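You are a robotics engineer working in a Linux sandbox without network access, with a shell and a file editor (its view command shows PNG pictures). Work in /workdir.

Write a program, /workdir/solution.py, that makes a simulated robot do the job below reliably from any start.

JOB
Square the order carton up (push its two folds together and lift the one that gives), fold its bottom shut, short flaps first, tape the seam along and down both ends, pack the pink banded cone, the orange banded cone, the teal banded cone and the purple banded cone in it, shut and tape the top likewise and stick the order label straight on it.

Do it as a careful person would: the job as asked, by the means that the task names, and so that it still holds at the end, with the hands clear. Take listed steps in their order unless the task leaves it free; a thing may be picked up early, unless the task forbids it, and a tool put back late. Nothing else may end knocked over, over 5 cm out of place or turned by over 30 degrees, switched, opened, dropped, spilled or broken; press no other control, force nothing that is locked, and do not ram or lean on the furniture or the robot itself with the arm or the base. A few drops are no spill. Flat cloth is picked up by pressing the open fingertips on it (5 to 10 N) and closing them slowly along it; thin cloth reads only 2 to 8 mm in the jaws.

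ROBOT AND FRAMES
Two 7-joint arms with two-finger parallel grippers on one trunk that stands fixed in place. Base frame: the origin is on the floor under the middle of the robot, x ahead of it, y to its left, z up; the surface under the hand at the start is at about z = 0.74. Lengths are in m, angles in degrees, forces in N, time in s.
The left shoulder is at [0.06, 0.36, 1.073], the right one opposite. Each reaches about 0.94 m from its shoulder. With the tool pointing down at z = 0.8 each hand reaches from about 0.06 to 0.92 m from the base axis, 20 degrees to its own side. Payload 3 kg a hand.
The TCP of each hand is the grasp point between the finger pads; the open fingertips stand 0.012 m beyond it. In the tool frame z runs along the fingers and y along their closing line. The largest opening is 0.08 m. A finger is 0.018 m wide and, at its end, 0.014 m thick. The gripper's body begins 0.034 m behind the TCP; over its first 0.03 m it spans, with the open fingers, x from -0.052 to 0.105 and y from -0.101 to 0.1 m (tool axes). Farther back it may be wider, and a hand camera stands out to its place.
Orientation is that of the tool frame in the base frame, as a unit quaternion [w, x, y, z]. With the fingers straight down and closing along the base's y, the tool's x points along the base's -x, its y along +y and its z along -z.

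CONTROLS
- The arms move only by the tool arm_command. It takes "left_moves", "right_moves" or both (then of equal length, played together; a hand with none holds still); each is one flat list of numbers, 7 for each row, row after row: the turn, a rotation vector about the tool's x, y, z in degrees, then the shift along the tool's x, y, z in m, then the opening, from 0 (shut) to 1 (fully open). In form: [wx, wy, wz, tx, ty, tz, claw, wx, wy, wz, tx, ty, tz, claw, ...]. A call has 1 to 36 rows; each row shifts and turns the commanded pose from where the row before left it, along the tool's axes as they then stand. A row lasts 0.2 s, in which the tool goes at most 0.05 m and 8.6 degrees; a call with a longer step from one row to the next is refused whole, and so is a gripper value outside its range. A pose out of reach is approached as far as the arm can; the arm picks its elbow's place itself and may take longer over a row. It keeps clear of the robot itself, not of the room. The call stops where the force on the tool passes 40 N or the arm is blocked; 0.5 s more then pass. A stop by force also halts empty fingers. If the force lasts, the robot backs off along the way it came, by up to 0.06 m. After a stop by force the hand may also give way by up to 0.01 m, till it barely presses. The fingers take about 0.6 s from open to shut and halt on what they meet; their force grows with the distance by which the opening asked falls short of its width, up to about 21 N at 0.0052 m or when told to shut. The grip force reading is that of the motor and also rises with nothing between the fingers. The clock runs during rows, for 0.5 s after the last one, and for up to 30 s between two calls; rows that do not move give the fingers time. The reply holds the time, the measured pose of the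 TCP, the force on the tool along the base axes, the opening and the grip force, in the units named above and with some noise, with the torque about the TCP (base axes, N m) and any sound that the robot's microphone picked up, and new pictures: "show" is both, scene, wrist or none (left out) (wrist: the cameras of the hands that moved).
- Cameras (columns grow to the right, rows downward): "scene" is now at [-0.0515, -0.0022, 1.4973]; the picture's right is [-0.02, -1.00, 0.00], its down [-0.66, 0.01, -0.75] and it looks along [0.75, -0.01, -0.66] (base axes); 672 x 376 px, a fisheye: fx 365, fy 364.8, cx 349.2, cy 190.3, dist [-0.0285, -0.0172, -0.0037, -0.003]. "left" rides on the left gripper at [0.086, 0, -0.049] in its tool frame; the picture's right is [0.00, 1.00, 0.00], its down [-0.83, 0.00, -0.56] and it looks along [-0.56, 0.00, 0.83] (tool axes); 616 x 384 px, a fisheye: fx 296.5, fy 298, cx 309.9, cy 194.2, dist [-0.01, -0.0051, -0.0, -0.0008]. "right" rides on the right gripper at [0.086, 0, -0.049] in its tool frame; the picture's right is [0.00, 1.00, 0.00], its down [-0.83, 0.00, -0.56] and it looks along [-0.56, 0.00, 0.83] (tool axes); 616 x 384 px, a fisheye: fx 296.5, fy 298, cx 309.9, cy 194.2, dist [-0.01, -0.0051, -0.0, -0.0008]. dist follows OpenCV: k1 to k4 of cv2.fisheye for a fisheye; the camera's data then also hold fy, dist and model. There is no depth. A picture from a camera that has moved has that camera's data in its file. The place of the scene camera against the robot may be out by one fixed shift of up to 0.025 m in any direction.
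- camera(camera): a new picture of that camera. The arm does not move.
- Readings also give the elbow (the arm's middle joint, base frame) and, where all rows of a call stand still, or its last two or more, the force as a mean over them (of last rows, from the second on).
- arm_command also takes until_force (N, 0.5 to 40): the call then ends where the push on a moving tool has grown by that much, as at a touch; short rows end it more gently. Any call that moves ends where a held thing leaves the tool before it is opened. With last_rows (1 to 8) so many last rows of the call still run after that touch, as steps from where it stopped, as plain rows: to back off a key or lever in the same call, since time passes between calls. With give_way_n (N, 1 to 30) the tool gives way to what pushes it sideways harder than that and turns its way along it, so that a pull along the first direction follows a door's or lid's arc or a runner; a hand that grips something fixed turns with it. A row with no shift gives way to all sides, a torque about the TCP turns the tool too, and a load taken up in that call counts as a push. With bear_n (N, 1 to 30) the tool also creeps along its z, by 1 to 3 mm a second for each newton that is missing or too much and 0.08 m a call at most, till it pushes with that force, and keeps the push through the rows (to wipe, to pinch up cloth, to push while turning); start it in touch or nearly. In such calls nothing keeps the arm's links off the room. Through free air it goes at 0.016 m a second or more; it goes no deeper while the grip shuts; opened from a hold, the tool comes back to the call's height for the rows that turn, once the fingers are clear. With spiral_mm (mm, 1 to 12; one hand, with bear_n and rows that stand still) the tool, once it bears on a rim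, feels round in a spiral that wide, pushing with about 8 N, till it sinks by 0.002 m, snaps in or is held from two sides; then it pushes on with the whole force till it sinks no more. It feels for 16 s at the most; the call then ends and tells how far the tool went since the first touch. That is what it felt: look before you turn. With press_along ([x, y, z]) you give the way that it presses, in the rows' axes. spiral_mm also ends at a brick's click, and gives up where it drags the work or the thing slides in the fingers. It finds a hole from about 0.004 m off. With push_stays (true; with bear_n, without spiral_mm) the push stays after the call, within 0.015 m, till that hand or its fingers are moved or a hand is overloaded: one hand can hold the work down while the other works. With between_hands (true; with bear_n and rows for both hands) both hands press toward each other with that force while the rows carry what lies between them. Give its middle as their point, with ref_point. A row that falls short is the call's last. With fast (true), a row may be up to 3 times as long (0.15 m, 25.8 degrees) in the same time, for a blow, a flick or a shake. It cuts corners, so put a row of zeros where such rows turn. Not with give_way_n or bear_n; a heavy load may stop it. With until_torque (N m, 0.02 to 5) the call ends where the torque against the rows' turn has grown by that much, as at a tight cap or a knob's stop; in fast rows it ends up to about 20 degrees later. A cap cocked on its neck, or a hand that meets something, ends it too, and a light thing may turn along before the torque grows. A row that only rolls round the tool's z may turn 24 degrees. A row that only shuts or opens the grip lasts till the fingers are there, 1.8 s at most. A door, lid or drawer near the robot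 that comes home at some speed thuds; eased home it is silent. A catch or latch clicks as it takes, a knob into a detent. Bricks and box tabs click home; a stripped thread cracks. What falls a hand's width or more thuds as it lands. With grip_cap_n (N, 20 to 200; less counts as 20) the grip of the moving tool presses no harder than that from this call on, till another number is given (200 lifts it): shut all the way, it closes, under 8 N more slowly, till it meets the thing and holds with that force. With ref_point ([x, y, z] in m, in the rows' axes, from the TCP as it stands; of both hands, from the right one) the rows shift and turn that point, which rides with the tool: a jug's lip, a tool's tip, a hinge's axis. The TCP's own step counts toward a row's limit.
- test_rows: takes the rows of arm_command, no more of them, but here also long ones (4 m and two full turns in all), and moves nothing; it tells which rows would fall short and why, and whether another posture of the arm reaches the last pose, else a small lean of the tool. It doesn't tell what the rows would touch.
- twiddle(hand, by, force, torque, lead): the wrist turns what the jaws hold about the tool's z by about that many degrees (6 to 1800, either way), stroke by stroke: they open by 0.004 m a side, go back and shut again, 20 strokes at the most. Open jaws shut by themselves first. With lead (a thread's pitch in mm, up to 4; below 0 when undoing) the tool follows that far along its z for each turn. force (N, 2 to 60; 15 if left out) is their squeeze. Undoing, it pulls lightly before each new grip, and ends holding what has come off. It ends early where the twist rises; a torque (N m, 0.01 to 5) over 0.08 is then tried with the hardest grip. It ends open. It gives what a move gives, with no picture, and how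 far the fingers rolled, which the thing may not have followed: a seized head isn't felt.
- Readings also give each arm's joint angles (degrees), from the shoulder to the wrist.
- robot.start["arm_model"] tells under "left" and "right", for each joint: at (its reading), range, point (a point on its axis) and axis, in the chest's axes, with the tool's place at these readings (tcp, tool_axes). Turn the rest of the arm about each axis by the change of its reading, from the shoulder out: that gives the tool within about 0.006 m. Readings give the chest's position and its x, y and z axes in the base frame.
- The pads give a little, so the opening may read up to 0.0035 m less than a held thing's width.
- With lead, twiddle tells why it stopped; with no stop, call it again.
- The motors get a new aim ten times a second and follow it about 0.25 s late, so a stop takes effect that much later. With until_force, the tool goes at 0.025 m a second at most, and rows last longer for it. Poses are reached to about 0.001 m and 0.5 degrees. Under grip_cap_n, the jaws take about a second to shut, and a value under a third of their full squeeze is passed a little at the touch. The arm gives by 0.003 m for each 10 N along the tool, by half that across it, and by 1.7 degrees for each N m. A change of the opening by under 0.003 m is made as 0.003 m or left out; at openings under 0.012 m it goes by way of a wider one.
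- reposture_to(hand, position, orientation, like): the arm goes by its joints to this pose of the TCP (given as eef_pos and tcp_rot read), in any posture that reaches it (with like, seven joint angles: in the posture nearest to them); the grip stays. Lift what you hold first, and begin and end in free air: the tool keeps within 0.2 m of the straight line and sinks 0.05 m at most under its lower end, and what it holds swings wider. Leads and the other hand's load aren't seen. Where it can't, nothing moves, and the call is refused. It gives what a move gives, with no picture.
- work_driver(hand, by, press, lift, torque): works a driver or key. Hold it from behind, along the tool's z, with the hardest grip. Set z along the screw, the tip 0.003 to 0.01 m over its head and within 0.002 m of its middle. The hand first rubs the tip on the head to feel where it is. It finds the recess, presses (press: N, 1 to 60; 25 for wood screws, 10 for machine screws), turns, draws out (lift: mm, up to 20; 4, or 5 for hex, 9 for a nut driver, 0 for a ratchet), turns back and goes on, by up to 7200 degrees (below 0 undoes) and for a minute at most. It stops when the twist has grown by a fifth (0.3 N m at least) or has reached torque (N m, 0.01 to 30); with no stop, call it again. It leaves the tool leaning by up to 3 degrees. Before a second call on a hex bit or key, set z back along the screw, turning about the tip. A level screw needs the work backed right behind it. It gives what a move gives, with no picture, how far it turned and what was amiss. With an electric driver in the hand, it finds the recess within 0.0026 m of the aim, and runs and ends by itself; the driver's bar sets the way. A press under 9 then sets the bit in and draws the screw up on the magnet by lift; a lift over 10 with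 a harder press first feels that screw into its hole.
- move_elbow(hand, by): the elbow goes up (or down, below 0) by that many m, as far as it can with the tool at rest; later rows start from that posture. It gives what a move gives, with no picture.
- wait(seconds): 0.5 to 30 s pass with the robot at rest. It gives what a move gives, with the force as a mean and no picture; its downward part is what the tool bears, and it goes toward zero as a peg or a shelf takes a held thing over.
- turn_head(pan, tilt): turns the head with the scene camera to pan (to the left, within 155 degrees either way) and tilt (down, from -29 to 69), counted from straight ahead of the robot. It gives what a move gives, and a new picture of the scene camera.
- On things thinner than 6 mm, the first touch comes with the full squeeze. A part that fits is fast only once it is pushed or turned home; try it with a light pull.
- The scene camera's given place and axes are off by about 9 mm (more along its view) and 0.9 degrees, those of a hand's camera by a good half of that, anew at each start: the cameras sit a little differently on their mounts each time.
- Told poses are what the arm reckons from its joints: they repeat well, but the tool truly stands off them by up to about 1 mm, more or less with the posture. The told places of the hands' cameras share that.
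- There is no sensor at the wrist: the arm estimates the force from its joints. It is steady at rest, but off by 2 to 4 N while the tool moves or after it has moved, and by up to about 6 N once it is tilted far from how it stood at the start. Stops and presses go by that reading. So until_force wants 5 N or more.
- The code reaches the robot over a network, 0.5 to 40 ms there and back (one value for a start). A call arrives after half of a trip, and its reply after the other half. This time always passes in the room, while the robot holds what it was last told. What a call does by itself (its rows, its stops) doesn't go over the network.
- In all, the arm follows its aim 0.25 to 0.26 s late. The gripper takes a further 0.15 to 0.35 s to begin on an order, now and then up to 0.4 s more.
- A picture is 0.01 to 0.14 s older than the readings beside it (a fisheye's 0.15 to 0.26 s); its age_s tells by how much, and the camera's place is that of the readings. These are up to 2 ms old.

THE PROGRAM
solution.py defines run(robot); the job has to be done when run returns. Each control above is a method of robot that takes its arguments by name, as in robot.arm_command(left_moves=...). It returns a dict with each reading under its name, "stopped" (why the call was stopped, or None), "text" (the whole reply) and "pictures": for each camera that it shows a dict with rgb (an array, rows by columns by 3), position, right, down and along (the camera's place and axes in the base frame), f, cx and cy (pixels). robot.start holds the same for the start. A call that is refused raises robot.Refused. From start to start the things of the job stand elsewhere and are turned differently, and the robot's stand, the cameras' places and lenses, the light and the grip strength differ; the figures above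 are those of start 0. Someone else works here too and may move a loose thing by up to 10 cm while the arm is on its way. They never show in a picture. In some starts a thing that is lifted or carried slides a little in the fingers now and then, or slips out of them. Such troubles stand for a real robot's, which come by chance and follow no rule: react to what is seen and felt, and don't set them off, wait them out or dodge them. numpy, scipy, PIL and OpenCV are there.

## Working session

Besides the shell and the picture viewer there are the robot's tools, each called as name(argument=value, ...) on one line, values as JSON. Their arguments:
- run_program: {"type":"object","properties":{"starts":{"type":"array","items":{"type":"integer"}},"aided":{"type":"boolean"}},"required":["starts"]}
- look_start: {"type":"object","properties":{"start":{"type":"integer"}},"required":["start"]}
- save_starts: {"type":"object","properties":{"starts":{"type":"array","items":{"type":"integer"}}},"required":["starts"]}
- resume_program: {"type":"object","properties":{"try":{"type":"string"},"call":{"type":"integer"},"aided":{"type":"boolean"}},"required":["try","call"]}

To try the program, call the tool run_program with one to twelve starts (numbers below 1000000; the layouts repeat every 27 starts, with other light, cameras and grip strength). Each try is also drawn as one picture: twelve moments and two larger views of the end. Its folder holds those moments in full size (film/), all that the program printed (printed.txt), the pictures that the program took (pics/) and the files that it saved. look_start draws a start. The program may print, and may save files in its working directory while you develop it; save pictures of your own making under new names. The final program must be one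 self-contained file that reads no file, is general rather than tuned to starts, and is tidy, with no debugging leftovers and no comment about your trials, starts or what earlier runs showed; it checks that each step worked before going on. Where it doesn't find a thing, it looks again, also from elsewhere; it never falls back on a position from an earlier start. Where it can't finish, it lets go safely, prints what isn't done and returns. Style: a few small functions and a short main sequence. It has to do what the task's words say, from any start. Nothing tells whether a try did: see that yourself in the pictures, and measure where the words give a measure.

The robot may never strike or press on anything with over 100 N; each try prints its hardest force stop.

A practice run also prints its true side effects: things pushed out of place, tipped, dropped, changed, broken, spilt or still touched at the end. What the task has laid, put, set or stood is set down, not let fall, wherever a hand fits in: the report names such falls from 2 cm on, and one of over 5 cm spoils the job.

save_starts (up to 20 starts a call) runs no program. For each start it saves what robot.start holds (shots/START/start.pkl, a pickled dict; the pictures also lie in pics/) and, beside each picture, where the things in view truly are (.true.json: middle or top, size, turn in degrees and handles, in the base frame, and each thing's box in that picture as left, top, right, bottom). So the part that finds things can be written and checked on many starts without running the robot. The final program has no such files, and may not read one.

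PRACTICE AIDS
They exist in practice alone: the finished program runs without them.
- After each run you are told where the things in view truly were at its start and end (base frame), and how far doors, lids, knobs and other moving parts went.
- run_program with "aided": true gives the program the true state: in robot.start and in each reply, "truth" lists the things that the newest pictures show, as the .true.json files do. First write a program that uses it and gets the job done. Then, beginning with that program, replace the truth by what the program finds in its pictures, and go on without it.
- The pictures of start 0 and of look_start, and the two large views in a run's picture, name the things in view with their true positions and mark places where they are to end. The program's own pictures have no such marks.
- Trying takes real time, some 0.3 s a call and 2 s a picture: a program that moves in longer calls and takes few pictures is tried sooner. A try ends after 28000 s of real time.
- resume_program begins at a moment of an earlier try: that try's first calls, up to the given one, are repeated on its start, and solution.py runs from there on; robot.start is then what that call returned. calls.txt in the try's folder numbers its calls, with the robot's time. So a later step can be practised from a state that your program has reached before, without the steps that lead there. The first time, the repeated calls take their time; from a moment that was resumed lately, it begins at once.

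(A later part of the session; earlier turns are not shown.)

```bash
cd /workdir; cat src/d_paths.py src/e_steps.py
```

```text
# ---------------------------------------------------------------- paths, each in the frame of the thing it works on

def slanted(way, degrees, x):
    """The tool's axes with the fingers along a level way, dipped by that much."""
    return frame(way * cos(degrees) - Z * sin(degrees), x)


def footprint(points):
    """Points all over a carton with these corners, below the table's top so that its edge counts too."""
    inner = [point * part for point in points for part in (0, 0.5)]
    return np.vstack(outline(*points, points[0], piece=0.09) + inner) * [1, 1, 0] - 0.05 * Z


def drag_paths(up):
    """Shut fingertips on both ends of the flat carton."""
    return pair(tip_pose(vec(0, 0.15, 0.014 + up), rot(X, 8) @ frame(-Z, Y)))


def fold_paths(angle, gap):
    """Fingertips against the folds of the lying carton that is opened by the angle.

    The fingers lean so that the left ones push only the lower sheet and the right ones only the upper.
    The left hand gives way as the rising wall meets its palm."""
    def tip(side, t, z, lean):
        axes = rot(X, lean) @ frame(-Z, Y * side)
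        return [tip_pose(vec(0, side * (t + gap), z) + 0.009 * axes[:, 0], axes)]

    palm = max(0, 0.034 - 0.055 * cos(angle) / sin(angle))
    height = 0.15 * sin(angle) + np.interp(angle, (10, 30, 55, 86), (0.002, -0.004, -0.005, -0.007))
    return {"left": tip(1, 0.183 + palm, 0.002 + palm / 2, -6),
            "right": tip(-1, 0.033 + 0.15 * cos(angle) + 0.008 * sin(angle), height, np.interp(angle, (12, 45), (-8, 0)))}


def pinch_path(angle, side):
    """The hand of that side on its way to the upper bottom flap of the lying carton."""
    point, axes = vec(-0.117, 0.12 - 0.15 * cos(angle), 0.012 + 0.15 * sin(angle)), slanted(X, 35, Y * side) @ rot(Y, 15)
    ready = point - 0.05 * axes[:, 2], axes
    return [raised(ready, 0.06), ready, (point, axes)]


def stand_path(angle, side):
    point, axes = pinch_path(angle, side)[-1]
    pivot = vec(0.135, point[1], 0)
    return [(pivot + rot(Y, turn) @ (point - pivot) - X * 0.2 * turn / 90 + Z * min(0.015, turn / 1000),
             rot(Y, turn * 55 / 90) @ axes) for turn in np.linspace(7.5, 90, 12)]


def diagonal(angle):
    """Half the standing carton's diagonal between its first folds, and its turn from the long walls."""
    corner = corners(angle, 0)[0]
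    return np.linalg.norm(corner), np.degrees(np.arctan2(corner[1], corner[0]))


def corner_pose(angle, gap=0.0):
    """Shut fingertips on a fold of the standing carton, whose diagonal lies along t."""
    return tip_pose(vec(0, diagonal(angle)[0] + 0.002 + gap, 0.16), slanted(-Y, 12, Z))


def clasp(height, gap, roll=0.0, dip=7):
    """Fingertips on both long walls, nearly level so that their pads bear, with the hands rolled about t."""
    return {hand: [tip_pose(vec(0, (0.08 + gap) * side, height), rot(Y, roll) @ slanted(-Y * side, dip * cos(roll), Z))]
            for hand, side in SIDE.items()}


def high_clasp(top, gap):
    """Just under the shut carton's top and toward its near end, to keep the hands off the things beside it."""
    return Spot(-0.04, 0, 0, 0).paths(clasp(top - 0.013, gap, dip=13))


def flap_pose(hinge, out, angle, radius, axes, face, gap=0.0, finger=0):
    """Fingertips on the outer (face 1) or inner (-1) side of a flap that is folded inward by that angle."""
    along, normal = Z * cos(angle) - out * sin(angle), (out * cos(angle) + Z * sin(angle)) * face
    gap += 0.002 + 0.009 * abs(normal @ axes[:, 0]) + 0.007 * abs(normal @ axes[:, 1])
    if face > 0:
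        lean = np.degrees(np.arcsin(-axes[:, 2] @ out))
        gap += (FLAP - radius) * np.tan(np.radians(max(0, -angle - lean)))
    return tip_pose(hinge + radius * along + gap * normal + finger * 0.047 * axes[:, 1] * np.sign(axes[:, 1] @ out), axes)


def short_pose(top, angle, face, gap=0.0):
    axes = rot(Y, 5) @ frame(-Z, Y * cos(20) + X * sin(20))
    radius = np.interp(angle, (0, 90, 170), (0.058, 0.04, 0.033))
    return flap_pose(vec(0.107, 0, top - 0.004), X, angle, radius, axes, face, gap, finger=1)


def long_pose(top, angle, face, gap=0.0):
    axes = slanted(-Y, 27 if face > 0 else 75, Y)
    return flap_pose(vec(0, 0.077, top), Y, angle, np.interp(angle, (0, 30, 90), (0.058, 0.043, 0.038)), axes, face, gap)


def flap_grip(top, angle, gap=0.0):
    """The jaws round the right long flap, which is folded inward by that angle."""
    along = Z * cos(angle) + Y * sin(angle)
    return vec(0, -0.077, top) + (0.057 + gap) * along, frame(-along, -X)


def pin_pose(top, s, t, heading, lean, up):
    """Fingertips on the shut flaps, pointing toward the heading."""
    way = rot(Z, heading) @ X
    return tip_pose(vec(s, t, top + 0.002 + 0.009 * sin(lean) + up), slanted(way, 90 - lean, -way))


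ROLLER = vec(0.184, 0.034, 0)    # the tape gun's roller, from the grasp on its handle
HUB = vec(0.0772, -0.027, -0.0246)    # and the middle of its roll's upper face
PRYING = 0.00035                 # the jaws open by this for each degree that the handle is twisted between them
WAY_IN = [(0.03, 0.06, 0, 0.14), (-0.06, 0.04, 0, 0.04), (-0.135, 0.03, -3), (-0.135, -0.05, -3)]
NEAR_END = [(-0.12, -depth, -3) for depth in (0.05, 0.03, 0.01)]    # the roller's places and leans on the end walls
FAR_END = [(0.12, -depth, 58) for depth in (0.012, 0.031, 0.05)]
DROOP = 14                       # the gun's weight turns it in the jaws, by up to twice this
GUN = np.vstack([ring(ROLLER + Z * z, 0.012, 4) for z in (-0.03, 0.03)]
                + [ring(vec(0.077, -0.026, z), 0.056) for z in (-0.03, 0.03)]
                + [lattice((-0.11, -0.06), (-0.012, 0.012), 0)]) @ rot(Y, DROOP)


def roller_pose(top, s, z, lean, t=0.0, slide=0.0, droop=DROOP, pry=0.0):
    """The left hand with the gun's roller at s along the seam and z over it, the handle leaning forward.

    The gun has slid along the jaws, drooped between them and pried them apart by the last three."""
    axes = rot(Y, lean) @ frame(-Y, -Z)
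    return vec(s, t, top + z) - axes @ (ROLLER + X * slide), axes @ rot(Z, pry) @ rot(Y, droop)


def handle_pose(up=0.0, ahead=0.0, lean=8):
    """The left hand round the lying gun's handle, leaning back so that its camera can see the roll."""
    return vec(ahead - 0.182, 0.033, 0.03 + up), frame(-Z, X) @ rot(Y, lean)


def on_edge_pose(lean=0, up=0.0):
    """The left hand round the roll of the gun on edge, which leans to the left by that much."""
    pivot, turn = Y * 0.029, rot(X, -lean)
    return pivot + turn @ (Z * 0.09 - pivot) + Z * up, turn @ frame(-Z, X)


def fallen_pose(dip, skew=0, side=1, s=0.0225):
    """The hand round a lying cone at s along it, with its camera toward the tip (side 1) or the foot (-1)."""
    return vec(s, 0, 0.018), rot(Z, skew) @ slanted(-X, dip, X * side)


# With a lying cone: the poses to take it and to put it down by, the jaws' opening, and whether that stands it up.
Way = namedtuple("Way", "hold last claw stands")


def fallen_ways():
    righting = [Way(fallen_pose(dip, skew), (Z * 0.07, rot(Y, -95) @ fallen_pose(dip)[1]), 0.85, True)
                for dip, skew in product((70, 82), (0, -25, 25))]
    askew = [Way(fallen_pose(dip, skew, side), fallen_pose(dip, 0, side), 0.85, False)
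             for skew, dip, side in product((0, -25, 25, -42, 42), (85, 68, 100), (1, -1))]
    narrow = [Way(*[fallen_pose(dip, 0, side, s)] * 2, 0.57 - 2.4 * s, False)
              for s, dip, side in product((0.0225, 0, -0.022), (85, 68, 100), (1, -1))]
    return righting + askew + narrow


def packing_poses(s, t):
    """The axes to take a cone with, and the pose that stands it there with the hand clear of the walls."""
    axes, lean = rot(X, 333 * t - 5) @ frame(-Z, -Y), rot(Y, -7 * np.sign(s))
    return axes, (vec(s, t, 0.008) + lean @ Z * 0.086, lean @ axes)


LABEL_LINE = -0.037              # the label's place across the top, to the right of the seam


def label_pose(point, dip):
    return point, slanted(X, dip, -Y) @ rot(Y, 15)


def lay_path():
    """The label's near end, as the label is rolled down beside the seam."""
    steps = [(0.057 - 0.106 * cos(slope), 0.106 * sin(slope), dip) for slope, dip in ((44, 35), (36, 35), (28, 38), (20, 42))]
    return [label_pose(vec(s, LABEL_LINE, UPRIGHT + 0.002 + z), dip) for s, z, dip in steps + [(-0.043, 0.03, 48)]]


def peel_path():
    """Draws the lower finger out from under the laid label, whose glue sticks to it."""
    steps = (-0.055, 0.036, 52), (-0.075, 0.042, 55), (-0.1, 0.062, 55)
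    return [label_pose(vec(s, LABEL_LINE, UPRIGHT + z), dip) for s, z, dip in steps]


def dab_pose(s, up=0.0):
    """The left fingertips on the label, leaning away from the right hand."""
    return pin_pose(UPRIGHT, s, LABEL_LINE, -120, 30, up + 0.002)


# What a step wants room for, how the carton may be turned for it, what is to be taken from beside the carton,
# and how far to the left the carton may stand.
Need = namedtuple("Need", "paths body yaws takes leftmost", defaults=(None, 0.21))
BOX = footprint(corners(90, 0))
FLAT = np.vstack(rectangle((-0.135, 0.135), (-0.183, 0.183), 0) + [lattice((-0.07, 0, 0.07), np.linspace(-0.12, 0.12, 5), 0)])
STANDING = Spot(0, 0.03, 0, 0).paths({"right": pinch_path(29, -1) + stand_path(29, -1)[::4]})    # opening moves it to the left
OPENING = Need(joined(fold_paths(2, 0.01), fold_paths(86, 0), STANDING),
               np.vstack([FLAT, lattice((-0.11, 0.09), (-0.07, 0.17), -0.05), vec(-0.02, -0.19, -0.05)]), (-50, 28))
LABELLING = Need(joined({"right": lay_path(), "left": [dab_pose(0.04)]}, high_clasp(UPRIGHT, 0.025)), BOX, (-15, 25), "label")
LIFTING = Need(joined(*[clasp(height, gap, -180) for height, gap in ((0.155, 0.025), (0.117, 0.025), (0.117, 0))]),
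               BOX, (-12, 20))
MAKING_WAY = Need({"right": [flap_grip(UPRIGHT, -50)]}, np.vstack([BOX, *lattice((-0.135, 0.135), (-0.135, 0.135), 0.18)]),
                  (-20, 30), "lost cone", 0.34)
LOWERING = Need(joined(clasp(0.08, 0.025), clasp(0.08, 0)), BOX, (-12, 20))


def sealing(top):
    first = 0 if top == INVERTED else -55
    gun = {"left": [roller_pose(top, *place) for place in (*WAY_IN[::3], (-0.1, 0.01, 12))]
           + [roller_pose(top, 0.125, -0.05, 58, droop=droop) for droop in (DROOP, 2 * DROOP)]}
    flaps = pair(raised(short_pose(top, first / 2, 1, 0.012), 0.035), long_pose(top, first, 1, 0.015))
    return Need(joined(gun, flaps), np.vstack([BOX, swept(gun, GUN)]), (-4, 24), "gun")


SQUARING_TURN = 15               # the carton is turned to the right by this much while it is squared


def squaring():
    """In the frame that has the squared carton's diagonal along t."""
    start, square = Spot(0, 0, SQUARING_TURN, 0), Spot(0, 0, 90 - diagonal(90)[1], 0)
    thin, wide = (Spot(0, 0, 90 - diagonal(angle)[1], 0).place(footprint(corners(angle, 0))) for angle in (22, 125))
    paths = joined(start.paths(pair(corner_pose(22, 0.04))), pair(corner_pose(80, 0.04)),
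                   square.paths(pair(raised(short_pose(INVERTED, 0, 1, 0.012), 0.035), short_pose(INVERTED, 170, 1))))
    body = np.vstack([start.place(thin), start.place(wide) + 0.06 * Z, wide + 0.06 * Z, square.place(BOX)])
    return Need(paths, body, (-35, -10))


# ---------------------------------------------------------------- the steps

BENCH = Spot(0.56, 0.06, 10)     # where both arms work best on the carton, if there is room
ASIDE = -0.59                    # the right wrist stays to the left of this while it does


def must(condition, what):
    if not condition:
        raise Failed(what)


def attempts(what, count=3):
    """Tries to be left by a return or break once the step has worked."""
    yield from range(count)
    raise Failed(what)


def pick_cone(room, colour, height, choices, goal):
    """Takes a cone by its yarn, with the choice of the tool's axes that suits best, and lifts it."""
    bot, start = room.bot, room.spots[colour]
    axes = min(choices, key=lambda axes: room.tightness((start.at(z=height), axes), colour))
    bot.fly({"right": [(start.at(z=0.19), axes), (start.at(z=height), axes), (goal.at(z=0.2), axes)]}, claw=0.85)
    spot = room.approach(colour, cone_shape(colour), "right", lambda spot: (spot.at(z=0.14), axes))
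    if not spot.near(start, 0.03, 180):
        return pick_cone(room, colour, height, choices, goal)
    lift_cone(bot, (spot.at(z=height), axes))
    return axes


def lift_cone(bot, pose):
    """Lowers the open jaws to the pose, or onto the flat carton if the cone lies on that, and lifts the cone."""
    claw = bot.claw["right"]
    if not bot.move({"right": pose}, until_force=7):
        bot.shift({"right": Z * 0.003})
    if not (bot.pose("right")[0][2] < pose[0][2] + 0.015 and 0.025 < bot.grip("right", 0) < 0.045
            and bot.shift({"right": Z * 0.115}) and bot.opening("right") > 0.025):
        bot.grip("right", claw)
        raise Failed("the cone could not be taken")


def put_cone(bot, pose, height, back=None):
    """Carries the held cone at that height over its place, lowers it there and lets it settle between the open jaws.

    If the hand doesn't get there, it goes to the pose back instead."""
    over = raised(pose, height)
    up = raised(bot.aim["right"], over[0][2] - bot.aim["right"][0][2])
    bot.move({"right": [up, over]})
    must(bot.opening("right") > 0.025, "the cone was lost on the way")
    free = bot.move({"right": raised(pose, 0.047)})
    for force in (6, 11):
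        if free and bot.pose("right")[0][2] > pose[0][2] + 0.012:
            bot.move({"right": raised(pose, -0.001)}, until_force=force)
    astray = back and np.linalg.norm(bot.pose("right")[0] - pose[0]) > 0.045
    if astray:
        put_cone(bot, back, height)
    must(not astray, "the cone could not be set down there")
    held = bot.opening("right") > 0.025
    bot.grip("right", 0.6)
    bot.grip("right", 0.8)
    bot.shift({"right": Z * height})
    must(held, "the cone was lost on the way")


def free_places(room, leftmost=ASIDE):
    """Bare places toward the table's right end, apart from each other."""
    grid, places = level_grid(TABLE, 0.01, (room.spots["edge"].x, 0.85), (-0.88, -0.2)), []
    bare = np.nan_to_num([picture.sample(grid, "wood") for picture in room.pictures]).max(0)
    free = (ndimage.distance_transform_edt(np.pad(blur(bare, 1) > 0.5, 1))[1:-1, 1:-1] > 5) & (grid[..., 1] < leftmost)
    for point in sorted(grid[free], key=lambda point: np.linalg.norm((point[:2] - (0.52, ASIDE)) * (1, 1.5))):
        others = places + [room.spots[colour] for colour in CONES if colour in room.spots]
        if not any(other.near(Spot(*point[:2]), 0.105, 180) for other in others):
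            places.append(Spot(*point[:2]))
    return places


def move_fallen(room, colour, lying, way):
    """Takes a lying cone from above in that way and puts it down on a free place."""
    bot, ends = room.bot, [place.shifted(turn=turn) for place in free_places(room, -0.33)[:10] for turn in (75, 55, 95, 120)]
    must(ends, "there is no free place")
    end = min(ends, key=lambda end: 5 * abs(end.y - ASIDE) + sum(room.tightness(end.shifted(s).pose(way.last), colour)
                                                                 for s in (-0.03, 0, 0.03)))
    bot.fly(lying.paths({"right": [raised(way.hold, 0.2), way.hold]}), claw=way.claw)
    bot.move({"right": lying.pose(raised(way.hold, 0.09))})
    lift_cone(bot, lying.pose(way.hold))
    bot.fly(end.paths({"right": [raised(way.last, 0.2), way.last]}))
    put_cone(bot, end.pose(way.last), 0.14, back=lying.pose(way.hold))
    room.spots[colour] = end._replace(yaw=0)


def recover_cone(room, colour):
    """Finds a cone that was lost and, if it lies on its side, stands it up on a free place.

    Where there is no room for that grasp, it is first laid in the open with another."""
    ways = fallen_ways()
    for _ in attempts("the %s cone could not be stood up again" % colour, 7):
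        spot = room.spots[colour] = room.search_cone(colour)
        pictures = room.overhead(spot, 0.38)
        lying, _, cover, _ = locate(pictures, fallen_shape(colour), spot, (0.08, 0.08, 180))
        if cover < 0.75:
            room.spots[colour] = locate(pictures, cone_shape(colour), spot, (0.08, 0.08, 0)).spot
            return
        way = ways.pop(np.argmin([room.tightness(lying.pose(way.hold), colour, way.claw) - 0.4 * way.stands for way in ways]))
        with suppress(Failed):
            move_fallen(room, colour, lying, way)
            if way.stands:
                return


def clear_bench(room):
    """Stands the cones aside and apart, out of the way of the work on the carton."""
    choices = [rot(Z, turn) @ frame(-Z, -X) for turn in (0, 30, -30, 60, -60, 90, -90)]
    choices += [rot(Z, turn) @ slanted(X, 62, -X) for turn in (25, 0, 50)] + [slanted(-X, 68, -X)]
    places, cones = free_places(room), {name: spot for name, spot in room.spots.items() if name in CONES}
    colours = [name for name, spot in cones.items()
               if spot.y > ASIDE or any(other.y < spot.y and other.near(spot, 0.08, 180) for other in cones.values())]
    must(len(places) >= len(colours), "there is no room to stand the cones aside")
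    for colour, place in zip(sorted(colours, key=lambda colour: room.spots[colour].x + room.spots[colour].y), places):
        for _ in attempts("the %s cone could not be stood aside" % colour, 5):
            with suppress(Failed):
                axes = pick_cone(room, colour, 0.075, choices, place)
                put_cone(room.bot, (place.at(z=0.075), axes), 0.12, back=(room.spots[colour].at(z=0.075), axes))
                room.spots[colour] = place
                break
            recover_cone(room, colour)


def slide_flat(room):
    """Slides the flat carton, under both hands' fingertips, to where its folds can be reached."""
    bot = room.bot
    for attempt in attempts("the flat carton could not be slid into the open", 6):
        spot = room.look("carton", SEARCH["carton"][0]).spot
        goal, cost = room.plan(OPENING, spot)
        if cost(spot) < cost(goal) + 0.15 + 0.05 * attempt ** 2:
            return
        way = room.route(np.vstack([FLAT, lattice([-0.05], (-0.15, 0.15), -0.05)]), spot, goal)
        bot.fly(joined(spot.paths(drag_paths(0.1)), goal.paths(drag_paths(0))), claw=0)
        if bot.move(spot.paths(drag_paths(0)), step=0.03) and all(bot.press({hand: -Z}, 8, 2500, 0.02) for hand in SIDE):
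            pressed = {hand: [(spot.local(bot.aim[hand][0]), path[0][1])] for hand, path in drag_paths(0).items()}
            bot.move(joined(*[place.paths(pressed) for place in way]), step=0.012, turn=3)
            room.spots["carton"] = goal


def open_out(room):
    """Pushes the flat carton's folds together and lifts the right one, easing the push as the carton opens."""
    bot, angle = room.bot, 2
    for attempt in attempts("the carton would not open", 5):
        if angle < 8:
            slide_flat(room)
        spot = room.spots["carton"]
        ready, touch = spot.paths(fold_paths(angle, 0.01)), spot.paths(fold_paths(angle, 0))
        bot.fly(joined(above(ready, 0.12), ready, spot.paths(fold_paths(85, 0))), claw=1)
        bot.move(above(ready, 0.008), step=0.03)
        if bot.move(ready, step=0.001) and bot.move(touch, step=0.004) and \
                bot.press({"left": -spot.t, "right": spot.t}, np.interp(angle, (4, 15), (28 + 2 * attempt, 12)), 2900, 0.03):
            pressed = (bot.aim["right"][0] - touch["right"][0][0]) @ spot.t
            arc = [spot.paths(fold_paths(a, np.interp(a - angle, (6, 23), (-pressed, -0.007))))
                   for a in angle + (86 - angle) * np.linspace(0, 1, 25) ** 1.5]
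            if bot.move(joined(*arc[:9]), step=0.002) and bot.move(joined(*arc[9:]), step=0.005):
                bot.move({"right": spot.paths(fold_paths(55, 0.012))["right"]}, step=0.008)
        bot.shift({hand: (spot.t * side + Z) * 0.02 for hand, side in SIDE.items()}, step=0.006)
        angle = room.look("carton", lying_shape, (2, 60)).angle
        if angle > 19:
            return


def swing_up(room, goal):
    """Takes the opened carton by a bottom flap and stands it at the goal; False if it wasn't held all the way."""
    bot, spot, angle = room.bot, room.spots["carton"], room.angle
    hand = "right" if spot.yaw < 40 * spot.y else "left"
    path = [spot.pose(pose) for pose in pinch_path(angle, SIDE[hand])]
    swing = [spot.pose(pose) for pose in stand_path(angle, SIDE[hand])]
    hanging = spot.shifted(-0.04 + 0.076 * sin(angle), 0.076 - 0.076 * cos(angle), 90)
    hold = hanging.local(swing[-1][0]) - Z * 0.015, rot(Z, -hanging.yaw) @ swing[-1][1]
    way = room.route(footprint(corners(angle, 0)), hanging, goal)
    bot.fly({hand: path + swing[::3] + [place.pose(hold) for place in way[::3]]}, claw=0.6)
    if not (bot.move({hand: path}, until_force=10) and 0.0015 < bot.grip(hand, 0) < 0.016):
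        bot.move({hand: path[::-1]}, claw=0.6)
        return False
    bot.move({hand: swing}, step=0.03)
    if bot.opening(hand) > 0.0015:
        bot.move({hand: [place.pose(raised(hold, 0.025)) for place in way]}, step=0.03, turn=5)
    held = bot.opening(hand) > 0.0015
    if held:
        bot.move({hand: goal.pose(raised(hold, -0.002))}, until_force=6)
    bot.grip(hand, 0.5)
    bot.shift({hand: Z * 0.06})
    return held


def stand_up(room):
    """Stands the opened carton bottom up where it is to be squared."""
    wish = room.plan(sealing(INVERTED), BENCH)[0]
    place = room.plan(squaring(), Spot(wish.x, wish.y, -25))[0]
    for _ in attempts("the opened carton could not be stood up"):
        goal = place.shifted(turn=SQUARING_TURN + 90 - diagonal(room.angle)[1])
        if not swing_up(room, goal):
            with suppress(Failed):
                room.look("carton", lying_shape, (10, 60), reach=0.2)
                continue
        room.spots["carton"] = goal
        return


def square_up(room):
    """Presses the standing carton's first folds together, past square, till it stays square by itself."""
    bot = room.bot
    for _ in attempts("the carton would not stay square", 5):
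        spot, angle = room.look("carton", tube_shape(INVERTED), (20, 120))[:2]
        if angle > 83:
            return
        start = spot.shifted(turn=diagonal(angle)[1] - 90)
        end = room.plan(squaring(), Spot(start.x, start.y, -25))[0]
        ready = pair(raised(corner_pose(angle, 0.04), 0.14), corner_pose(angle, 0.04))
        bot.fly(joined(start.paths(ready), end.paths(pair(corner_pose(125)))), claw=0)
        bot.move(start.paths(ready))
        bot.move(start.paths(pair(corner_pose(angle, 0.005))), step=0.015)
        bot.move(start.paths(pair(corner_pose(70))), step=0.005)
        bot.move(start.paths(pair(corner_pose(120))), step=0.008)
        bot.move(joined(*[place.paths(pair(corner_pose(120))) for place in between(start, end, 4)]), step=0.02, turn=4)
        bot.move(end.paths(pair(corner_pose(130))), step=0.005)
        bot.press({"left": -end.t, "right": end.t}, 10, 2900, 0.025)
        bot.move(end.paths(pair(corner_pose(80, 0.01), corner_pose(80, 0.04))), step=0.01)
        room.spots["carton"] = end.shifted(turn=90 - diagonal(90)[1])


def take_between(room, hold, way):
    """Clasps the carton by hold(gap) and takes it along the way; False if it could not be clasped."""
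    bot, spot = room.bot, room.spots["carton"]
    ready = spot.paths(joined(above(hold(0.04), 0.2), hold(0.022)))
    bot.fly(joined(ready, {hand: path[::3] for hand, path in way.items()}), claw=1)
    clasped = bot.move(ready) and bot.move(spot.paths(hold(-0.009)), step=0.005) and \
        (bot.lag("left") - bot.lag("right")) @ spot.t > 0.008
    if clasped:
        bot.move(way, step=0.02, turn=6)
    return clasped


def unclasp(room):
    apart = unit((room.bot.aim["left"][0] - room.bot.aim["right"][0]) * [1, 1, 0])
    room.bot.shift({hand: 0.03 * side * apart for hand, side in SIDE.items()}, step=0.006)


def flip(room, goal):
    """Lifts the carton between both hands, turns it over and sets it down at the goal; False if it could not be clasped."""
    spot, height = room.spots["carton"], 0.117
    way = [place.paths(clasp(height + 0.1, -0.009, 15 * n - 180)) for n, place in enumerate([spot] + between(spot, goal, 12))]
    way.append(goal.paths(clasp(INVERTED - height + 0.025, -0.009)))
    clasped = take_between(room, lambda gap: clasp(height, gap, -180), joined(*way))
    if clasped:
        room.bot.move(goal.paths(clasp(INVERTED - height - 0.003, -0.009)), until_force=7)
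        room.spots["carton"] = goal
    unclasp(room)
    return clasped


def shove(room, goal, top):
    """Slides the shut carton to the goal between both hands."""
    way = [place.paths(high_clasp(top, -0.008)) for place in room.route(BOX, room.spots["carton"], goal)]
    if take_between(room, lambda gap: high_clasp(top, gap), joined(*way)):
        room.spots["carton"] = goal
    unclasp(room)


def carry(room, goal, top):
    """Takes the open carton by a long flap and sets it down at the goal."""
    bot, spot = room.bot, room.spots["carton"]
    hold, ready, way = flap_grip(top, room.angle), flap_grip(top, room.angle, 0.07), room.route(BOX, spot, goal)
    bot.fly({"right": [spot.pose(ready), goal.pose(hold)]}, claw=0.7)
    if bot.move({"right": spot.pose(hold)}, until_force=7) and 0.0015 < bot.grip("right", 0) < 0.007:
        bot.move({"right": [place.pose(raised(hold, 0.02)) for place in [spot] + way]}, step=0.02, turn=4)
        bot.move({"right": goal.pose(hold)}, until_force=6)
        room.spots["carton"] = goal
    bot.grip("right", 0.5)
    bot.shift({"right": -0.04 * bot.aim["right"][1][:, 2]})


def bring(room, need, top, shut):
    """Finds the carton and, unless it stands well enough, takes it to the nearest place where the need is met."""
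    for attempt in attempts("the carton could not be brought to a good place", 5):
        spot = room.look("carton", shut_shape(top) if shut else flaps_shape(top, Y), (-70, 25)).spot
        goal, cost = room.plan(need, spot)
        if cost(spot) < max(0.35, cost(goal) + 0.15 + 0.05 * attempt ** 2):
            return spot
        (shove if shut else carry)(room, goal, top)
```

```bash
cd /workdir; cat src/a_core.py src/c_room.py
```

```text
"""Squares up the order carton, tapes its bottom, packs four cones, tapes its top and labels it."""
import re
from collections import namedtuple
from contextlib import suppress
from functools import reduce
from itertools import combinations, product

import cv2
import numpy as np
from scipy import ndimage
from scipy.spatial.transform import Rotation

X, Y, Z = np.eye(3)
SIDE = {"left": 1, "right": -1}
TABLE = 0.74
CRUISE = 1.13                    # a hand at this height clears everything on the table
TIP = 0.012                      # the fingertips stand this far beyond the TCP
LENS = np.array([0.086, 0, -0.049])
LENS_AXES = np.array([[0, -0.8268, -0.5625], [1, 0, 0], [0, -0.5625, 0.8268]])


class Failed(Exception):
    """A step could not be done."""


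# ---------------------------------------------------------------- geometry

def vec(*values):
    return np.array(values, float)


def unit(v):
    return np.asarray(v, float) / np.linalg.norm(v)


def sin(degrees):
    return np.sin(np.radians(degrees))


def cos(degrees):
    return np.cos(np.radians(degrees))


def rot(axis, degrees):
    return Rotation.from_rotvec(unit(axis) * np.radians(degrees)).as_matrix()


def frame(z, x):
    """The tool's axes with the fingers along z and the camera's side toward x."""
    z = unit(z)
    x = unit(x - z * np.dot(x, z))
    return np.column_stack([x, np.cross(z, x), z])


def tip_pose(point, axes):
    return point - TIP * axes[:, 2], axes


def raised(pose, by):
    return pose[0] + Z * by, pose[1]


def pair(*poses):
    """A path of the left hand about a thing's middle, with the right hand opposite."""
    half = rot(Z, 180)
    return {"left": list(poses), "right": [(half @ point, half @ axes) for point, axes in poses]}


def above(paths, by):
    """The first pose of each path, raised."""
    return {hand: [raised(path[0], by)] for hand, path in paths.items()}


def joined(*parts):
    return {hand: [pose for part in parts for pose in part.get(hand, [])] for hand in SIDE
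            if any(hand in part for part in parts)}


def view_pose(eye, target, down):
    """The tool's pose that has its camera at eye, looking at target."""
    along = unit(target - eye)
    down = unit(down - along * np.dot(down, along))
    axes = np.column_stack([np.cross(down, along), down, along]) @ LENS_AXES.T
    return eye - axes @ LENS, frame(axes[:, 2], axes[:, 0])


class Spot(namedtuple("Spot", "x y yaw z", defaults=(0.0, TABLE))):
    """A level frame: s is its forward axis and t the one to its left."""

    @property
    def s(self):
        return vec(cos(self.yaw), sin(self.yaw), 0)

    @property
    def t(self):
        return vec(-sin(self.yaw), cos(self.yaw), 0)

    def at(self, s=0.0, t=0.0, z=0.0):
        return vec(self.x, self.y, self.z + z) + self.s * s + self.t * t

    def place(self, points):
        return self.at() + np.asarray(points) @ np.array([self.s, self.t, Z])

    def local(self, points):
        return (np.asarray(points) - self.at()) @ np.array([self.s, self.t, Z]).T

    def pose(self, pose):
        return self.place(pose[0]), rot(Z, self.yaw) @ pose[1]

    def paths(self, paths):
        return {hand: [self.pose(pose) for pose in path] for hand, path in paths.items()}

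    def shifted(self, s=0.0, t=0.0, turn=0.0, z=0.0):
        return Spot(*self.at(s, t)[:2], self.yaw + turn, self.z + z)

    def toward(self, other, part):
        return Spot(*(vec(*self) * (1 - part) + vec(*other) * part))

    def near(self, other, distance, degrees):
        return np.hypot(self.x - other.x, self.y - other.y) < distance and abs(self.yaw - other.yaw) < degrees


def between(start, end, count):
    return [start.toward(end, part) for part in np.linspace(0, 1, count + 1)[1:]]


# ---------------------------------------------------------------- the robot

class Arm:
    """The kinematics of one arm, to choose a posture that lasts through a whole path."""

    def __init__(self, start, hand):
        model, chest = start["arm_model"][hand], np.array(start["chest position"])
        self.home, self.limits = np.array(model["at"]), np.array(model["range"]) + [4, -4]
        self.points, self.axes = np.array(model["point"]) + chest, np.array([unit(a) for a in model["axis"]])
        self.tool = np.array(model["tcp"]) + chest, np.array(model["tool_axes"]).T

    def forward(self, joints):
        turn, shift, points, axes = np.eye(3), np.zeros(3), [], []
        steps = Rotation.from_rotvec(self.axes * np.radians(joints - self.home)[:, None]).as_matrix()
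        for axis, point, step in zip(self.axes, self.points, steps):
            points.append(turn @ point + shift)
            axes.append(turn @ axis)
            turn, shift = turn @ step, shift + turn @ (point - step @ point)
        return turn @ self.tool[0] + shift, turn @ self.tool[1], np.array(points), np.array(axes)

    def inverse(self, pose, joints):
        for _ in range(30):
            tcp, tool, points, axes = self.forward(joints)
            error = np.r_[pose[0] - tcp, 0.3 * Rotation.from_matrix(pose[1] @ tool.T).as_rotvec()]
            jacobian = np.vstack([np.cross(axes, tcp - points).T, 0.3 * axes.T])
            inverse = jacobian.T @ np.linalg.inv(jacobian @ jacobian.T + 1e-4 * np.eye(6))
            elbow_up = vec(0, 0, -0.3 * np.radians(joints[2]), 0, 0, 0, 0)
            step = np.degrees(inverse @ error + (np.eye(7) - inverse @ jacobian) @ elbow_up)
            joints = np.clip(joints + step * min(1, 25 / (np.abs(step).max() + 1e-9)), *self.limits.T)
            if np.abs(step).max() < 0.2:
                break
        return joints, np.linalg.norm(error)

    def posture(self, path):
        """The joint angles at the path's first pose from which the rest is the easiest."""
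        choices = []
        for seed in ((10, 15, 0, 115, roll, 60, spin) for roll in (-90, 0, 90) for spin in (-150, -45, 60)):
            joints = first = self.inverse(path[0], vec(*seed))[0]
            cost = 0
            for pose in path:
                joints, error = self.inverse(pose, joints)
                margin = min((joints - self.limits[:, 0]).min(), (self.limits[:, 1] - joints).min())
                cost += 100 * error + (abs(joints[2]) + abs(joints[4])) / 300 + max(0, 16 - margin) / 30
            choices.append((cost, list(first)))
        return min(choices)[1]


class Bot:
    """The robot, moved by poses (position, axes) in the base frame."""

    def __init__(self, robot):
        self.robot, self.reply, self.heard = robot, robot.start, ""
        self.arms = {hand: Arm(robot.start, hand) for hand in SIDE}
        self.aim = {hand: self.pose(hand) for hand in SIDE}
        self.claw = {hand: min(1.0, self.opening(hand) / 0.08) for hand in SIDE}
        self.mount = {hand: np.zeros(6) for hand in SIDE}
        self.white = {hand: np.zeros(3) for hand in SIDE}
        self.pinning = None      # the hand that has to stay where it is, holding the work

    def pose(self, hand):
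        w, *xyz = self.reply[hand + "_tcp_rot"]
        return vec(*self.reply[hand + "_eef_pos"]), Rotation.from_quat([*xyz, w]).as_matrix()

    def force(self, hand):
        return vec(*self.reply[hand + "_force"])

    def opening(self, hand):
        return self.reply[hand + "_opening"]

    def lag(self, hand):
        """How far the hand stands off its commanded place."""
        return self.pose(hand)[0] - self.aim[hand][0]

    def call(self, control, **arguments):
        self.reply = getattr(self.robot, control)(**arguments)
        self.heard += "".join(line for line in self.reply["text"].splitlines() if line.startswith("heard"))
        return not self.reply["stopped"]

    def rows(self, paths, step, turn):
        """Straight paths cut into rows of equal number: for each hand a list of (row, pose after it)."""
        now, rows = dict(self.aim), {hand: [] for hand in paths}
        for goals in zip(*paths.values()):
            legs = {hand: (goal[0] - now[hand][0], Rotation.from_matrix(now[hand][1].T @ goal[1]).as_rotvec())
                    for hand, goal in zip(paths, goals)}
            count = int(max(max(np.linalg.norm(shift) / step, np.degrees(np.linalg.norm(spin)) / turn)
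                            for shift, spin in legs.values()) * 0.999) + 1
            for hand, (shift, spin) in legs.items():
                for _ in range(count):
                    position, axes = now[hand]
                    now[hand] = position + shift / count, axes @ Rotation.from_rotvec(spin / count).as_matrix()
                    rows[hand].append(([*np.degrees(spin / count), *(axes.T @ shift / count), self.claw[hand]], now[hand]))
        return rows

    def move(self, paths, step=0.045, turn=8, claw=None, again=True, **options):
        """Plays a pose or a list of poses for each hand named; False if that was stopped."""
        paths = {hand: path if isinstance(path, list) else [path] for hand, path in paths.items()}
        if claw is not None:
            self.claw.update(dict.fromkeys(paths, claw))
        rows = self.rows(paths, step, turn)
        moves = {hand + "_moves": [float(v) for row, _ in rows[hand][:36] for v in row] for hand in rows}
        free = self.call("arm_command", **moves, **options)
        short = dict(re.findall(r"(left|right) hand out of reach.*?row (\d+)", self.reply["text"]))
        played = min(map(int, short.values()), default=36)    # a row that falls short ends the call for both hands
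        self.aim.update({hand: rows[hand][:played][-1][1] if free and hand not in short else self.pose(hand) for hand in rows})
        rest = {hand: [pose for _, pose in rows[hand][36:]] for hand in rows}
        if free and any(rest.values()):
            return self.move(rest, step, turn, **options)
        if free and short and again:
            return self.move({hand: path[-1] for hand, path in paths.items()}, step, turn, again=False, **options)
        return free

    def shift(self, shifts, **options):
        return self.move({hand: (self.aim[hand][0] + by, self.aim[hand][1]) for hand, by in shifts.items()}, **options)

    def grip(self, hand, claw):
        self.shift({hand: 0 * Z}, claw=claw)
        return self.opening(hand)

    def clear(self, busy=SIDE):
        """Takes the hands up and out to their own sides, above everything on the table; an idle one goes farther out."""
        self.move({hand: [raised(pose, max(0, CRUISE - pose[0][2])), (self.perch(hand, 0.27 if hand in busy else 0.45), pose[1])]
                   for hand, pose in self.aim.items() if hand != self.pinning})

    @staticmethod
    def perch(hand, aside):
        return vec(0.5, aside * SIDE[hand], 1.18)

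    def swing(self, hand, path):
        """Goes by the joints to the path's first pose, in a posture that suits the whole path; False if there is no way."""
        x, y, z, w = Rotation.from_matrix(path[0][1]).as_quat().tolist()
        with suppress(self.robot.Refused):
            free = self.call("reposture_to", hand=hand, position=path[0][0].tolist(), orientation=[w, x, y, z],
                             like=[float(v) for v in self.arms[hand].posture(path)])
            self.aim[hand] = path[0] if free else self.pose(hand)
            return True
        return False

    def fly(self, paths, claw=None):
        """Goes by way of the perch to the first pose of each path."""
        paths = {hand: path if isinstance(path, list) else [path] for hand, path in paths.items()}
        self.clear(paths)
        for hand, path in paths.items():
            pose = self.perch(hand, 0.27 if len(paths) > 1 else np.clip(path[0][0][1] * SIDE[hand], 0.1, 0.4)), path[0][1]
            if not self.swing(hand, [pose] + path):
                self.swing(hand, [(pose[0], frame(-Z, -X))])
                if not self.swing(hand, [pose] + path):
                    self.move({hand: pose})
        return self.move({hand: path[0] for hand, path in paths.items()}, claw=claw)

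    def press(self, ways, force, stiffness, reach):
        """Moves the hands along their ways till they push with that force; False if nothing resists within reach."""
        def push():
            return np.mean([-self.force(hand) @ way for hand, way in ways.items()])

        free, gone = push(), 0
        while push() - free < force - 1.5:
            step = (force - push() + free) / stiffness
            gone += step
            if gone > reach or not self.shift({hand: way * step for hand, way in ways.items()}, step=0.004):
                return False
        return True

    def picture(self, hand):
        self.call("wait", seconds=0.5)
        data = self.robot.camera(camera=hand)["pictures"][hand]
        return Picture(data, self.mount[hand], self.white[hand])


# ---------------------------------------------------------------- the room

CONES = ("pink", "orange", "teal", "purple")
SEARCH = {"edge": (table_shape, (0.42, 0, 0), (0.18, 0, 0)), "leaflet": (leaflet_shape, (0.85, 0.1, 0), (0.22, 0.3, 25)),
          "gun": (gun_shape(1), (0.72, 0.3, 0), (0.25, 0.3, 40)), "label": (label_shape, (0.68, -0.1, 0), (0.27, 0.4, 45)),
          "carton": (lambda _: lying_shape(2), (0.6, 0.1, 0), (0.25, 0.3, 45)),
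          **{colour: (cone_shape(colour), (0.6, -0.1, 0), (0.35, 0.65, 0)) for colour in CONES}}
# Boxes (s, s, t, t, z, z) to keep out of; those that end under the table's top count only for the carton's footprint.
BLOCKS = {"edge": [(-1, -0.045, -2, 2, -1, -0.04)], "leaflet": [(0, 0.3, -0.21, 0.21, -1, 0.268)],
          "gun": [(-0.295, -0.15, 0.01, 0.06, -1, 0.046), (-0.16, -0.05, 0.004, 0.114, -1, 0.058),
                  (-0.06, 0.012, -0.012, 0.04, -1, 0.058)],
          "label": [(-0.034, 0.086, -0.059, 0.059, -1, 0.076), (-0.057, 0, -0.038, 0.038, 0.065, 0.076),
                    (-0.057, 0, -0.038, 0.038, -1, -0.04)],
          "open carton": [(-0.11, 0.11, -0.08, 0.08, -1, 0.123), (-0.135, 0.135, -0.14, 0.14, 0.135, 0.195)],
          "lost cone": [(-0.03, 0.03, -0.03, 0.03, -1, 0.04)], "gun on edge": [(-0.19, 0.12, -0.03, 0.03, -1, 0.115)],
          **{colour: [(-0.021, 0.021, -0.021, 0.021, -1, 0.095)] for colour in CONES}}
# The room that a hand needs to take a thing from beside the carton; for a cone, the more the better.
LANES = {"gun": [(-0.215, -0.15, -0.075, 0.14, -1, -0.04)], "label": [(-0.2, -0.04, -0.11, 0.06, -1, -0.04)],
         "gun on edge": [(-0.04, 0.04, -0.107, 0.107, -1, -0.04)],
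         "lost cone": [(-half, half, -half, half, -1, -0.06) for half in np.arange(0.07, 0.2, 0.025)]}
PALM = np.vstack([lattice((-0.024, 0.024), np.linspace(-0.1, 0.1, 7), -0.034), lattice([-0.052], (-0.035, 0, 0.035), -0.045),
                  lattice((0.055, 0.086), (-0.025, 0.025), -0.049), lattice([0.105], (-0.025, 0.025), -0.067),
                  ring(-0.13 * Z, 0.05, 6), ring(-0.22 * Z, 0.06, 6)])


def clear_fit(fit):
    return fit.sharpness > 0.33 and fit.cover > (0.35 if fit.sharpness > 0.6 else 0.5)


def hand_points(claw=0.9):
    return np.vstack([lattice((-0.01, 0.01), vec(-1, 1) * (0.02 + 0.04 * claw), TIP), PALM])


def swept(paths, body=hand_points()):
    return np.vstack([point + body @ axes.T for path in paths.values() for point, axes in path])


class Room:
    """Where each thing was last seen, and the search for places with room to work."""

    def __init__(self, bot):
        self.bot, self.spots, self.pictures, self.angle, self.gun_place = bot, {}, [], 0, None

    def survey(self, shift):
        """Takes pictures of the whole table, from three sides with each hand; the first ones also calibrate the cameras."""
        bot, views, shots = self.bot, {}, []
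        for hand, side in SIDE.items():
            eyes = [((0.43, 0.25, 1.27), (0.64, 0.22), X), ((0.55, 0.42, 1.2), (0.58, 0.15), -Y * side),
                    ((0.5, 0.12, 1.16), (0.62, 0.32), X * 0.6 + Y * side * 0.8)]
            views[hand] = [view_pose((vec(*eye) + shift) * [1, side, 1], (vec(*target, TABLE) + shift) * [1, side, 1], down)
                           for eye, target, down in (eyes if side > 0 else [eyes[0], eyes[2], eyes[1]])]
        bot.fly(views, claw=1)
        for poses in zip(*views.values()):
            bot.move(dict(zip(views, poses)))
            shots += [(hand, bot.picture(hand).data) for hand in SIDE]
        if not self.spots:
            calibrate(bot, shots)
        self.pictures = [Picture(data, bot.mount[hand], bot.white[hand]) for hand, data in shots]

    def surveys(self, what):
        """Surveys, each from other places, to be left once what is looked for is found."""
        for shift in (vec(0, 0, 0), vec(0.08, 0.1, 0), vec(-0.04, 0.05, 0.03)):
            yield self.survey(shift)
        raise Failed(what + " could not be found")

    def find_all(self):
        for _ in self.surveys("some of the things"):
            fits = {name: locate(self.pictures, *search) for name, search in SEARCH.items() if name not in self.spots}
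            self.spots.update({name: fit.spot for name, fit in fits.items() if clear_fit(fit)})
            if len(self.spots) == len(SEARCH):
                self.gun_place = self.spots["gun"]
                return

    def blotches(self, colour, what):
        """For each survey that shows the colour, where on the table most of it is."""
        grid = level_grid(TABLE + 0.03, 0.01, ys=(-0.9, 0.6))
        for _ in self.surveys(what):
            seen = blur(sum(np.sqrt(blur(np.nan_to_num(picture.sample(grid, colour)), 1.5)) for picture in self.pictures), 1)
            if seen.max() > 1.2:
                yield Spot(*grid.reshape(-1, 3)[seen.argmax(), :2])

    def search_cone(self, colour):
        return next(self.blotches(colour, "the %s cone" % colour))

    def search_gun(self):
        """Looks all over the table for the gun that was lost: the side on which it lies (0: it stands on edge), and where."""
        for blotch in self.blotches("red", "the tape gun"):
            fits = {side: locate(self.pictures, shape, blotch, (0.28, 0.28, 180), (6, 21))
                    for side, shape in ((1, gun_shape(1)), (-1, gun_shape(-1)), (0, on_edge_shape))}
            side = max(fits, key=lambda side: fits[side].cover + fits[side].sharpness)
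            if clear_fit(fits[side]):
                return side, fits[side].spot

    def overhead(self, spot, height):
        """Two pictures of a spot from above with the right hand."""
        views = [view_pose(spot.at(z=height) + Y * aside, spot.at() - Y * 0.03, -Y) for aside in (-0.05, 0.05)]
        self.bot.fly({"right": views})
        pictures = [self.bot.picture("right")]
        self.bot.move({"right": views[1]})
        return pictures + [self.bot.picture("right")]

    def look(self, name, shape, angles=(90, 90), hands=SIDE, reach=0.13):
        """Finds a thing anew about where it should be, from other sides too if it isn't plain to see."""
        guess, pictures = self.spots[name], []
        for back, aside in ((0.08, 0.22), (0.0, 0.3), (0.18, 0.16)):
            self.bot.fly({hand: view_pose(vec(guess.x - back, np.clip(guess.y + aside * SIDE[hand], -0.55, 0.55), 1.25),
                                          vec(guess.x + 0.06, guess.y, 0.85), X) for hand in hands})
            pictures += [self.bot.picture(hand) for hand in hands]
            fit = len(pictures) > 1 and locate(pictures, shape, guess, (reach, reach, 40), angles)
            if fit and clear_fit(fit):
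                self.spots[name], self.pictures, self.angle = fit.spot, pictures, fit.angle
                return fit
        raise Failed("the " + name + " is not to be seen as it should be")

    def approach(self, name, shape, hand, hover):
        """Takes the hand to hover(spot) over a thing and follows it till it is seen to stay there."""
        for _ in range(5):
            spot = self.spots[name]
            self.bot.move({hand: hover(spot)})
            fit = locate([self.bot.picture(hand)], shape, spot, (0.12, 0.12, 0 if name in CONES else 30))
            if not clear_fit(fit):
                self.look(name, shape, hands=[hand], reach=0.25)
                self.bot.fly({hand: hover(self.spots[name])})
                continue
            self.spots[name] = fit.spot
            if fit.spot.near(spot, 0.008, 4):
                return fit.spot
        raise Failed("the " + name + " doesn't stay in sight")

    def gaps(self, points, without=(), lane=None):
        """For each block that stands on the table, how near the points (last axis but one) come to it."""
        gaps = []
        for name, blocks in BLOCKS.items():
            if name in self.spots and name not in without:
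                s, t, z = np.moveaxis(self.spots[name].local(points).astype(np.float32), -1, 0)
                if name == "leaflet":
                    s = s - LEAFLET_SLOPE * np.maximum(z, 0)
                gaps += [reduce(np.maximum, (s0 - s, s - s1, t0 - t, t - t1, z0 - z, z - z1)).min(-1)
                         for s0, s1, t0, t1, z0, z1 in (blocks + LANES[name] if name == lane else blocks)]
        return np.array(gaps)

    def crowding(self, tries, body, without=(), lane=None):
        """How tight it is for the body's points at each try: about 1 where something touches."""
        return np.exp(np.minimum(-self.gaps(spread_out(body, tries), without, lane) / 0.009, 5)).sum(0)

    def strain(self, tries, paths):
        """How near the paths at each try come to the arms' reach, near or far, or to the other shoulder: about 1 at the limit."""
        cost = 0
        for hand, path in paths.items():
            tips, wrists = (spread_out(np.array([point - back * axes[:, 2] for point, axes in path]), tries)
                            for back in (0, 0.207))
            shoulder = self.bot.arms[hand].points[1]
            arms, fingers = wrists - shoulder, (tips - wrists) / 0.207
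            reach = np.hypot((arms * fingers).sum(-1), np.linalg.norm(np.cross(arms, fingers), axis=-1) - 0.088)
            across = np.linalg.norm(wrists[..., :2] - shoulder[:2] * [1, -1], axis=-1)
            beyond = np.max([0.222 - reach, reach - 0.725, 0.17 - wrists[..., 0], 0.215 - across], (0, 2))
            cost += np.exp(np.minimum(beyond / 0.015, 5))
        return cost

    def tightness(self, pose, colour, claw=0.9):
        """How hard it is for the right hand to come down to a pose on the cone of that colour: about 1 at the limit."""
        descent = swept({"right": [raised(pose, up) for up in np.arange(0, 0.15, 0.01)]}, hand_points(claw))
        gap = self.gaps(descent, [colour, "edge"]).min()
        ends = {"right": [(pose[0] * [1, 1, 0] + Z * z, pose[1]) for z in (pose[0][2] - TABLE, 0.19)]}
        wrist_stop = rot(Z, 62) @ unit((pose[0] - self.bot.arms["right"].points[1]) * [1, 1, 0])
        twist = np.exp((pose[1][:, 0] @ wrist_stop - 0.8) / 0.06)
        return round(np.exp(-min(gap, 0.02) / 0.009) + self.strain(np.zeros((1, 4)), ends)[0] + twist, 1)

    def plan(self, need, wish):
        """The spot near the wished one that best meets a need, and the cost of any spot."""
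        body = np.unique(np.round(np.vstack([need.body, swept(need.paths)]) / 0.004), axis=0) * 0.004

        def cost(tries):
            total = self.crowding(tries, body, CONES, need.takes) + self.strain(tries, need.paths)
            total += 0.3 * ((tries[:, 2] - np.mean(need.yaws)) / np.ptp(need.yaws) * 2) ** 4
            return total + np.linalg.norm((tries[:, :3] - wish[:3]) / [0.5, 0.5, 150], axis=1)

        low, high = vec(0.38, -0.2, need.yaws[0], 0), vec(0.7, need.leftmost, need.yaws[1], 0)
        best = anneal(lambda tries, _: -cost(tries), low, high, 4000)
        return Spot(*best[:3]), lambda spot: cost(vec(*spot[:3], 0)[None])[0]

    def route(self, body, start, goal):
        """Spots on the way from start to goal, bent so that the body slides clear of everything."""
        line, parts = np.array(between(start, goal, 10))[:, None], np.linspace(0.1, 1, 10)[:, None, None]

        def ways(bends):
            return line + 4 * parts * (1 - parts) * bends

        def score(bends, _):
            tight = self.crowding(ways(bends).reshape(-1, 4), body).reshape(10, -1).mean(0)
            return -tight - np.linalg.norm(bends / [0.5, 0.5, 150, 1], axis=1)

        return [Spot(*way[0]) for way in ways(anneal(score, -vec(0.1, 0.1, 20, 0), vec(0.1, 0.1, 20, 0), 500))]
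```

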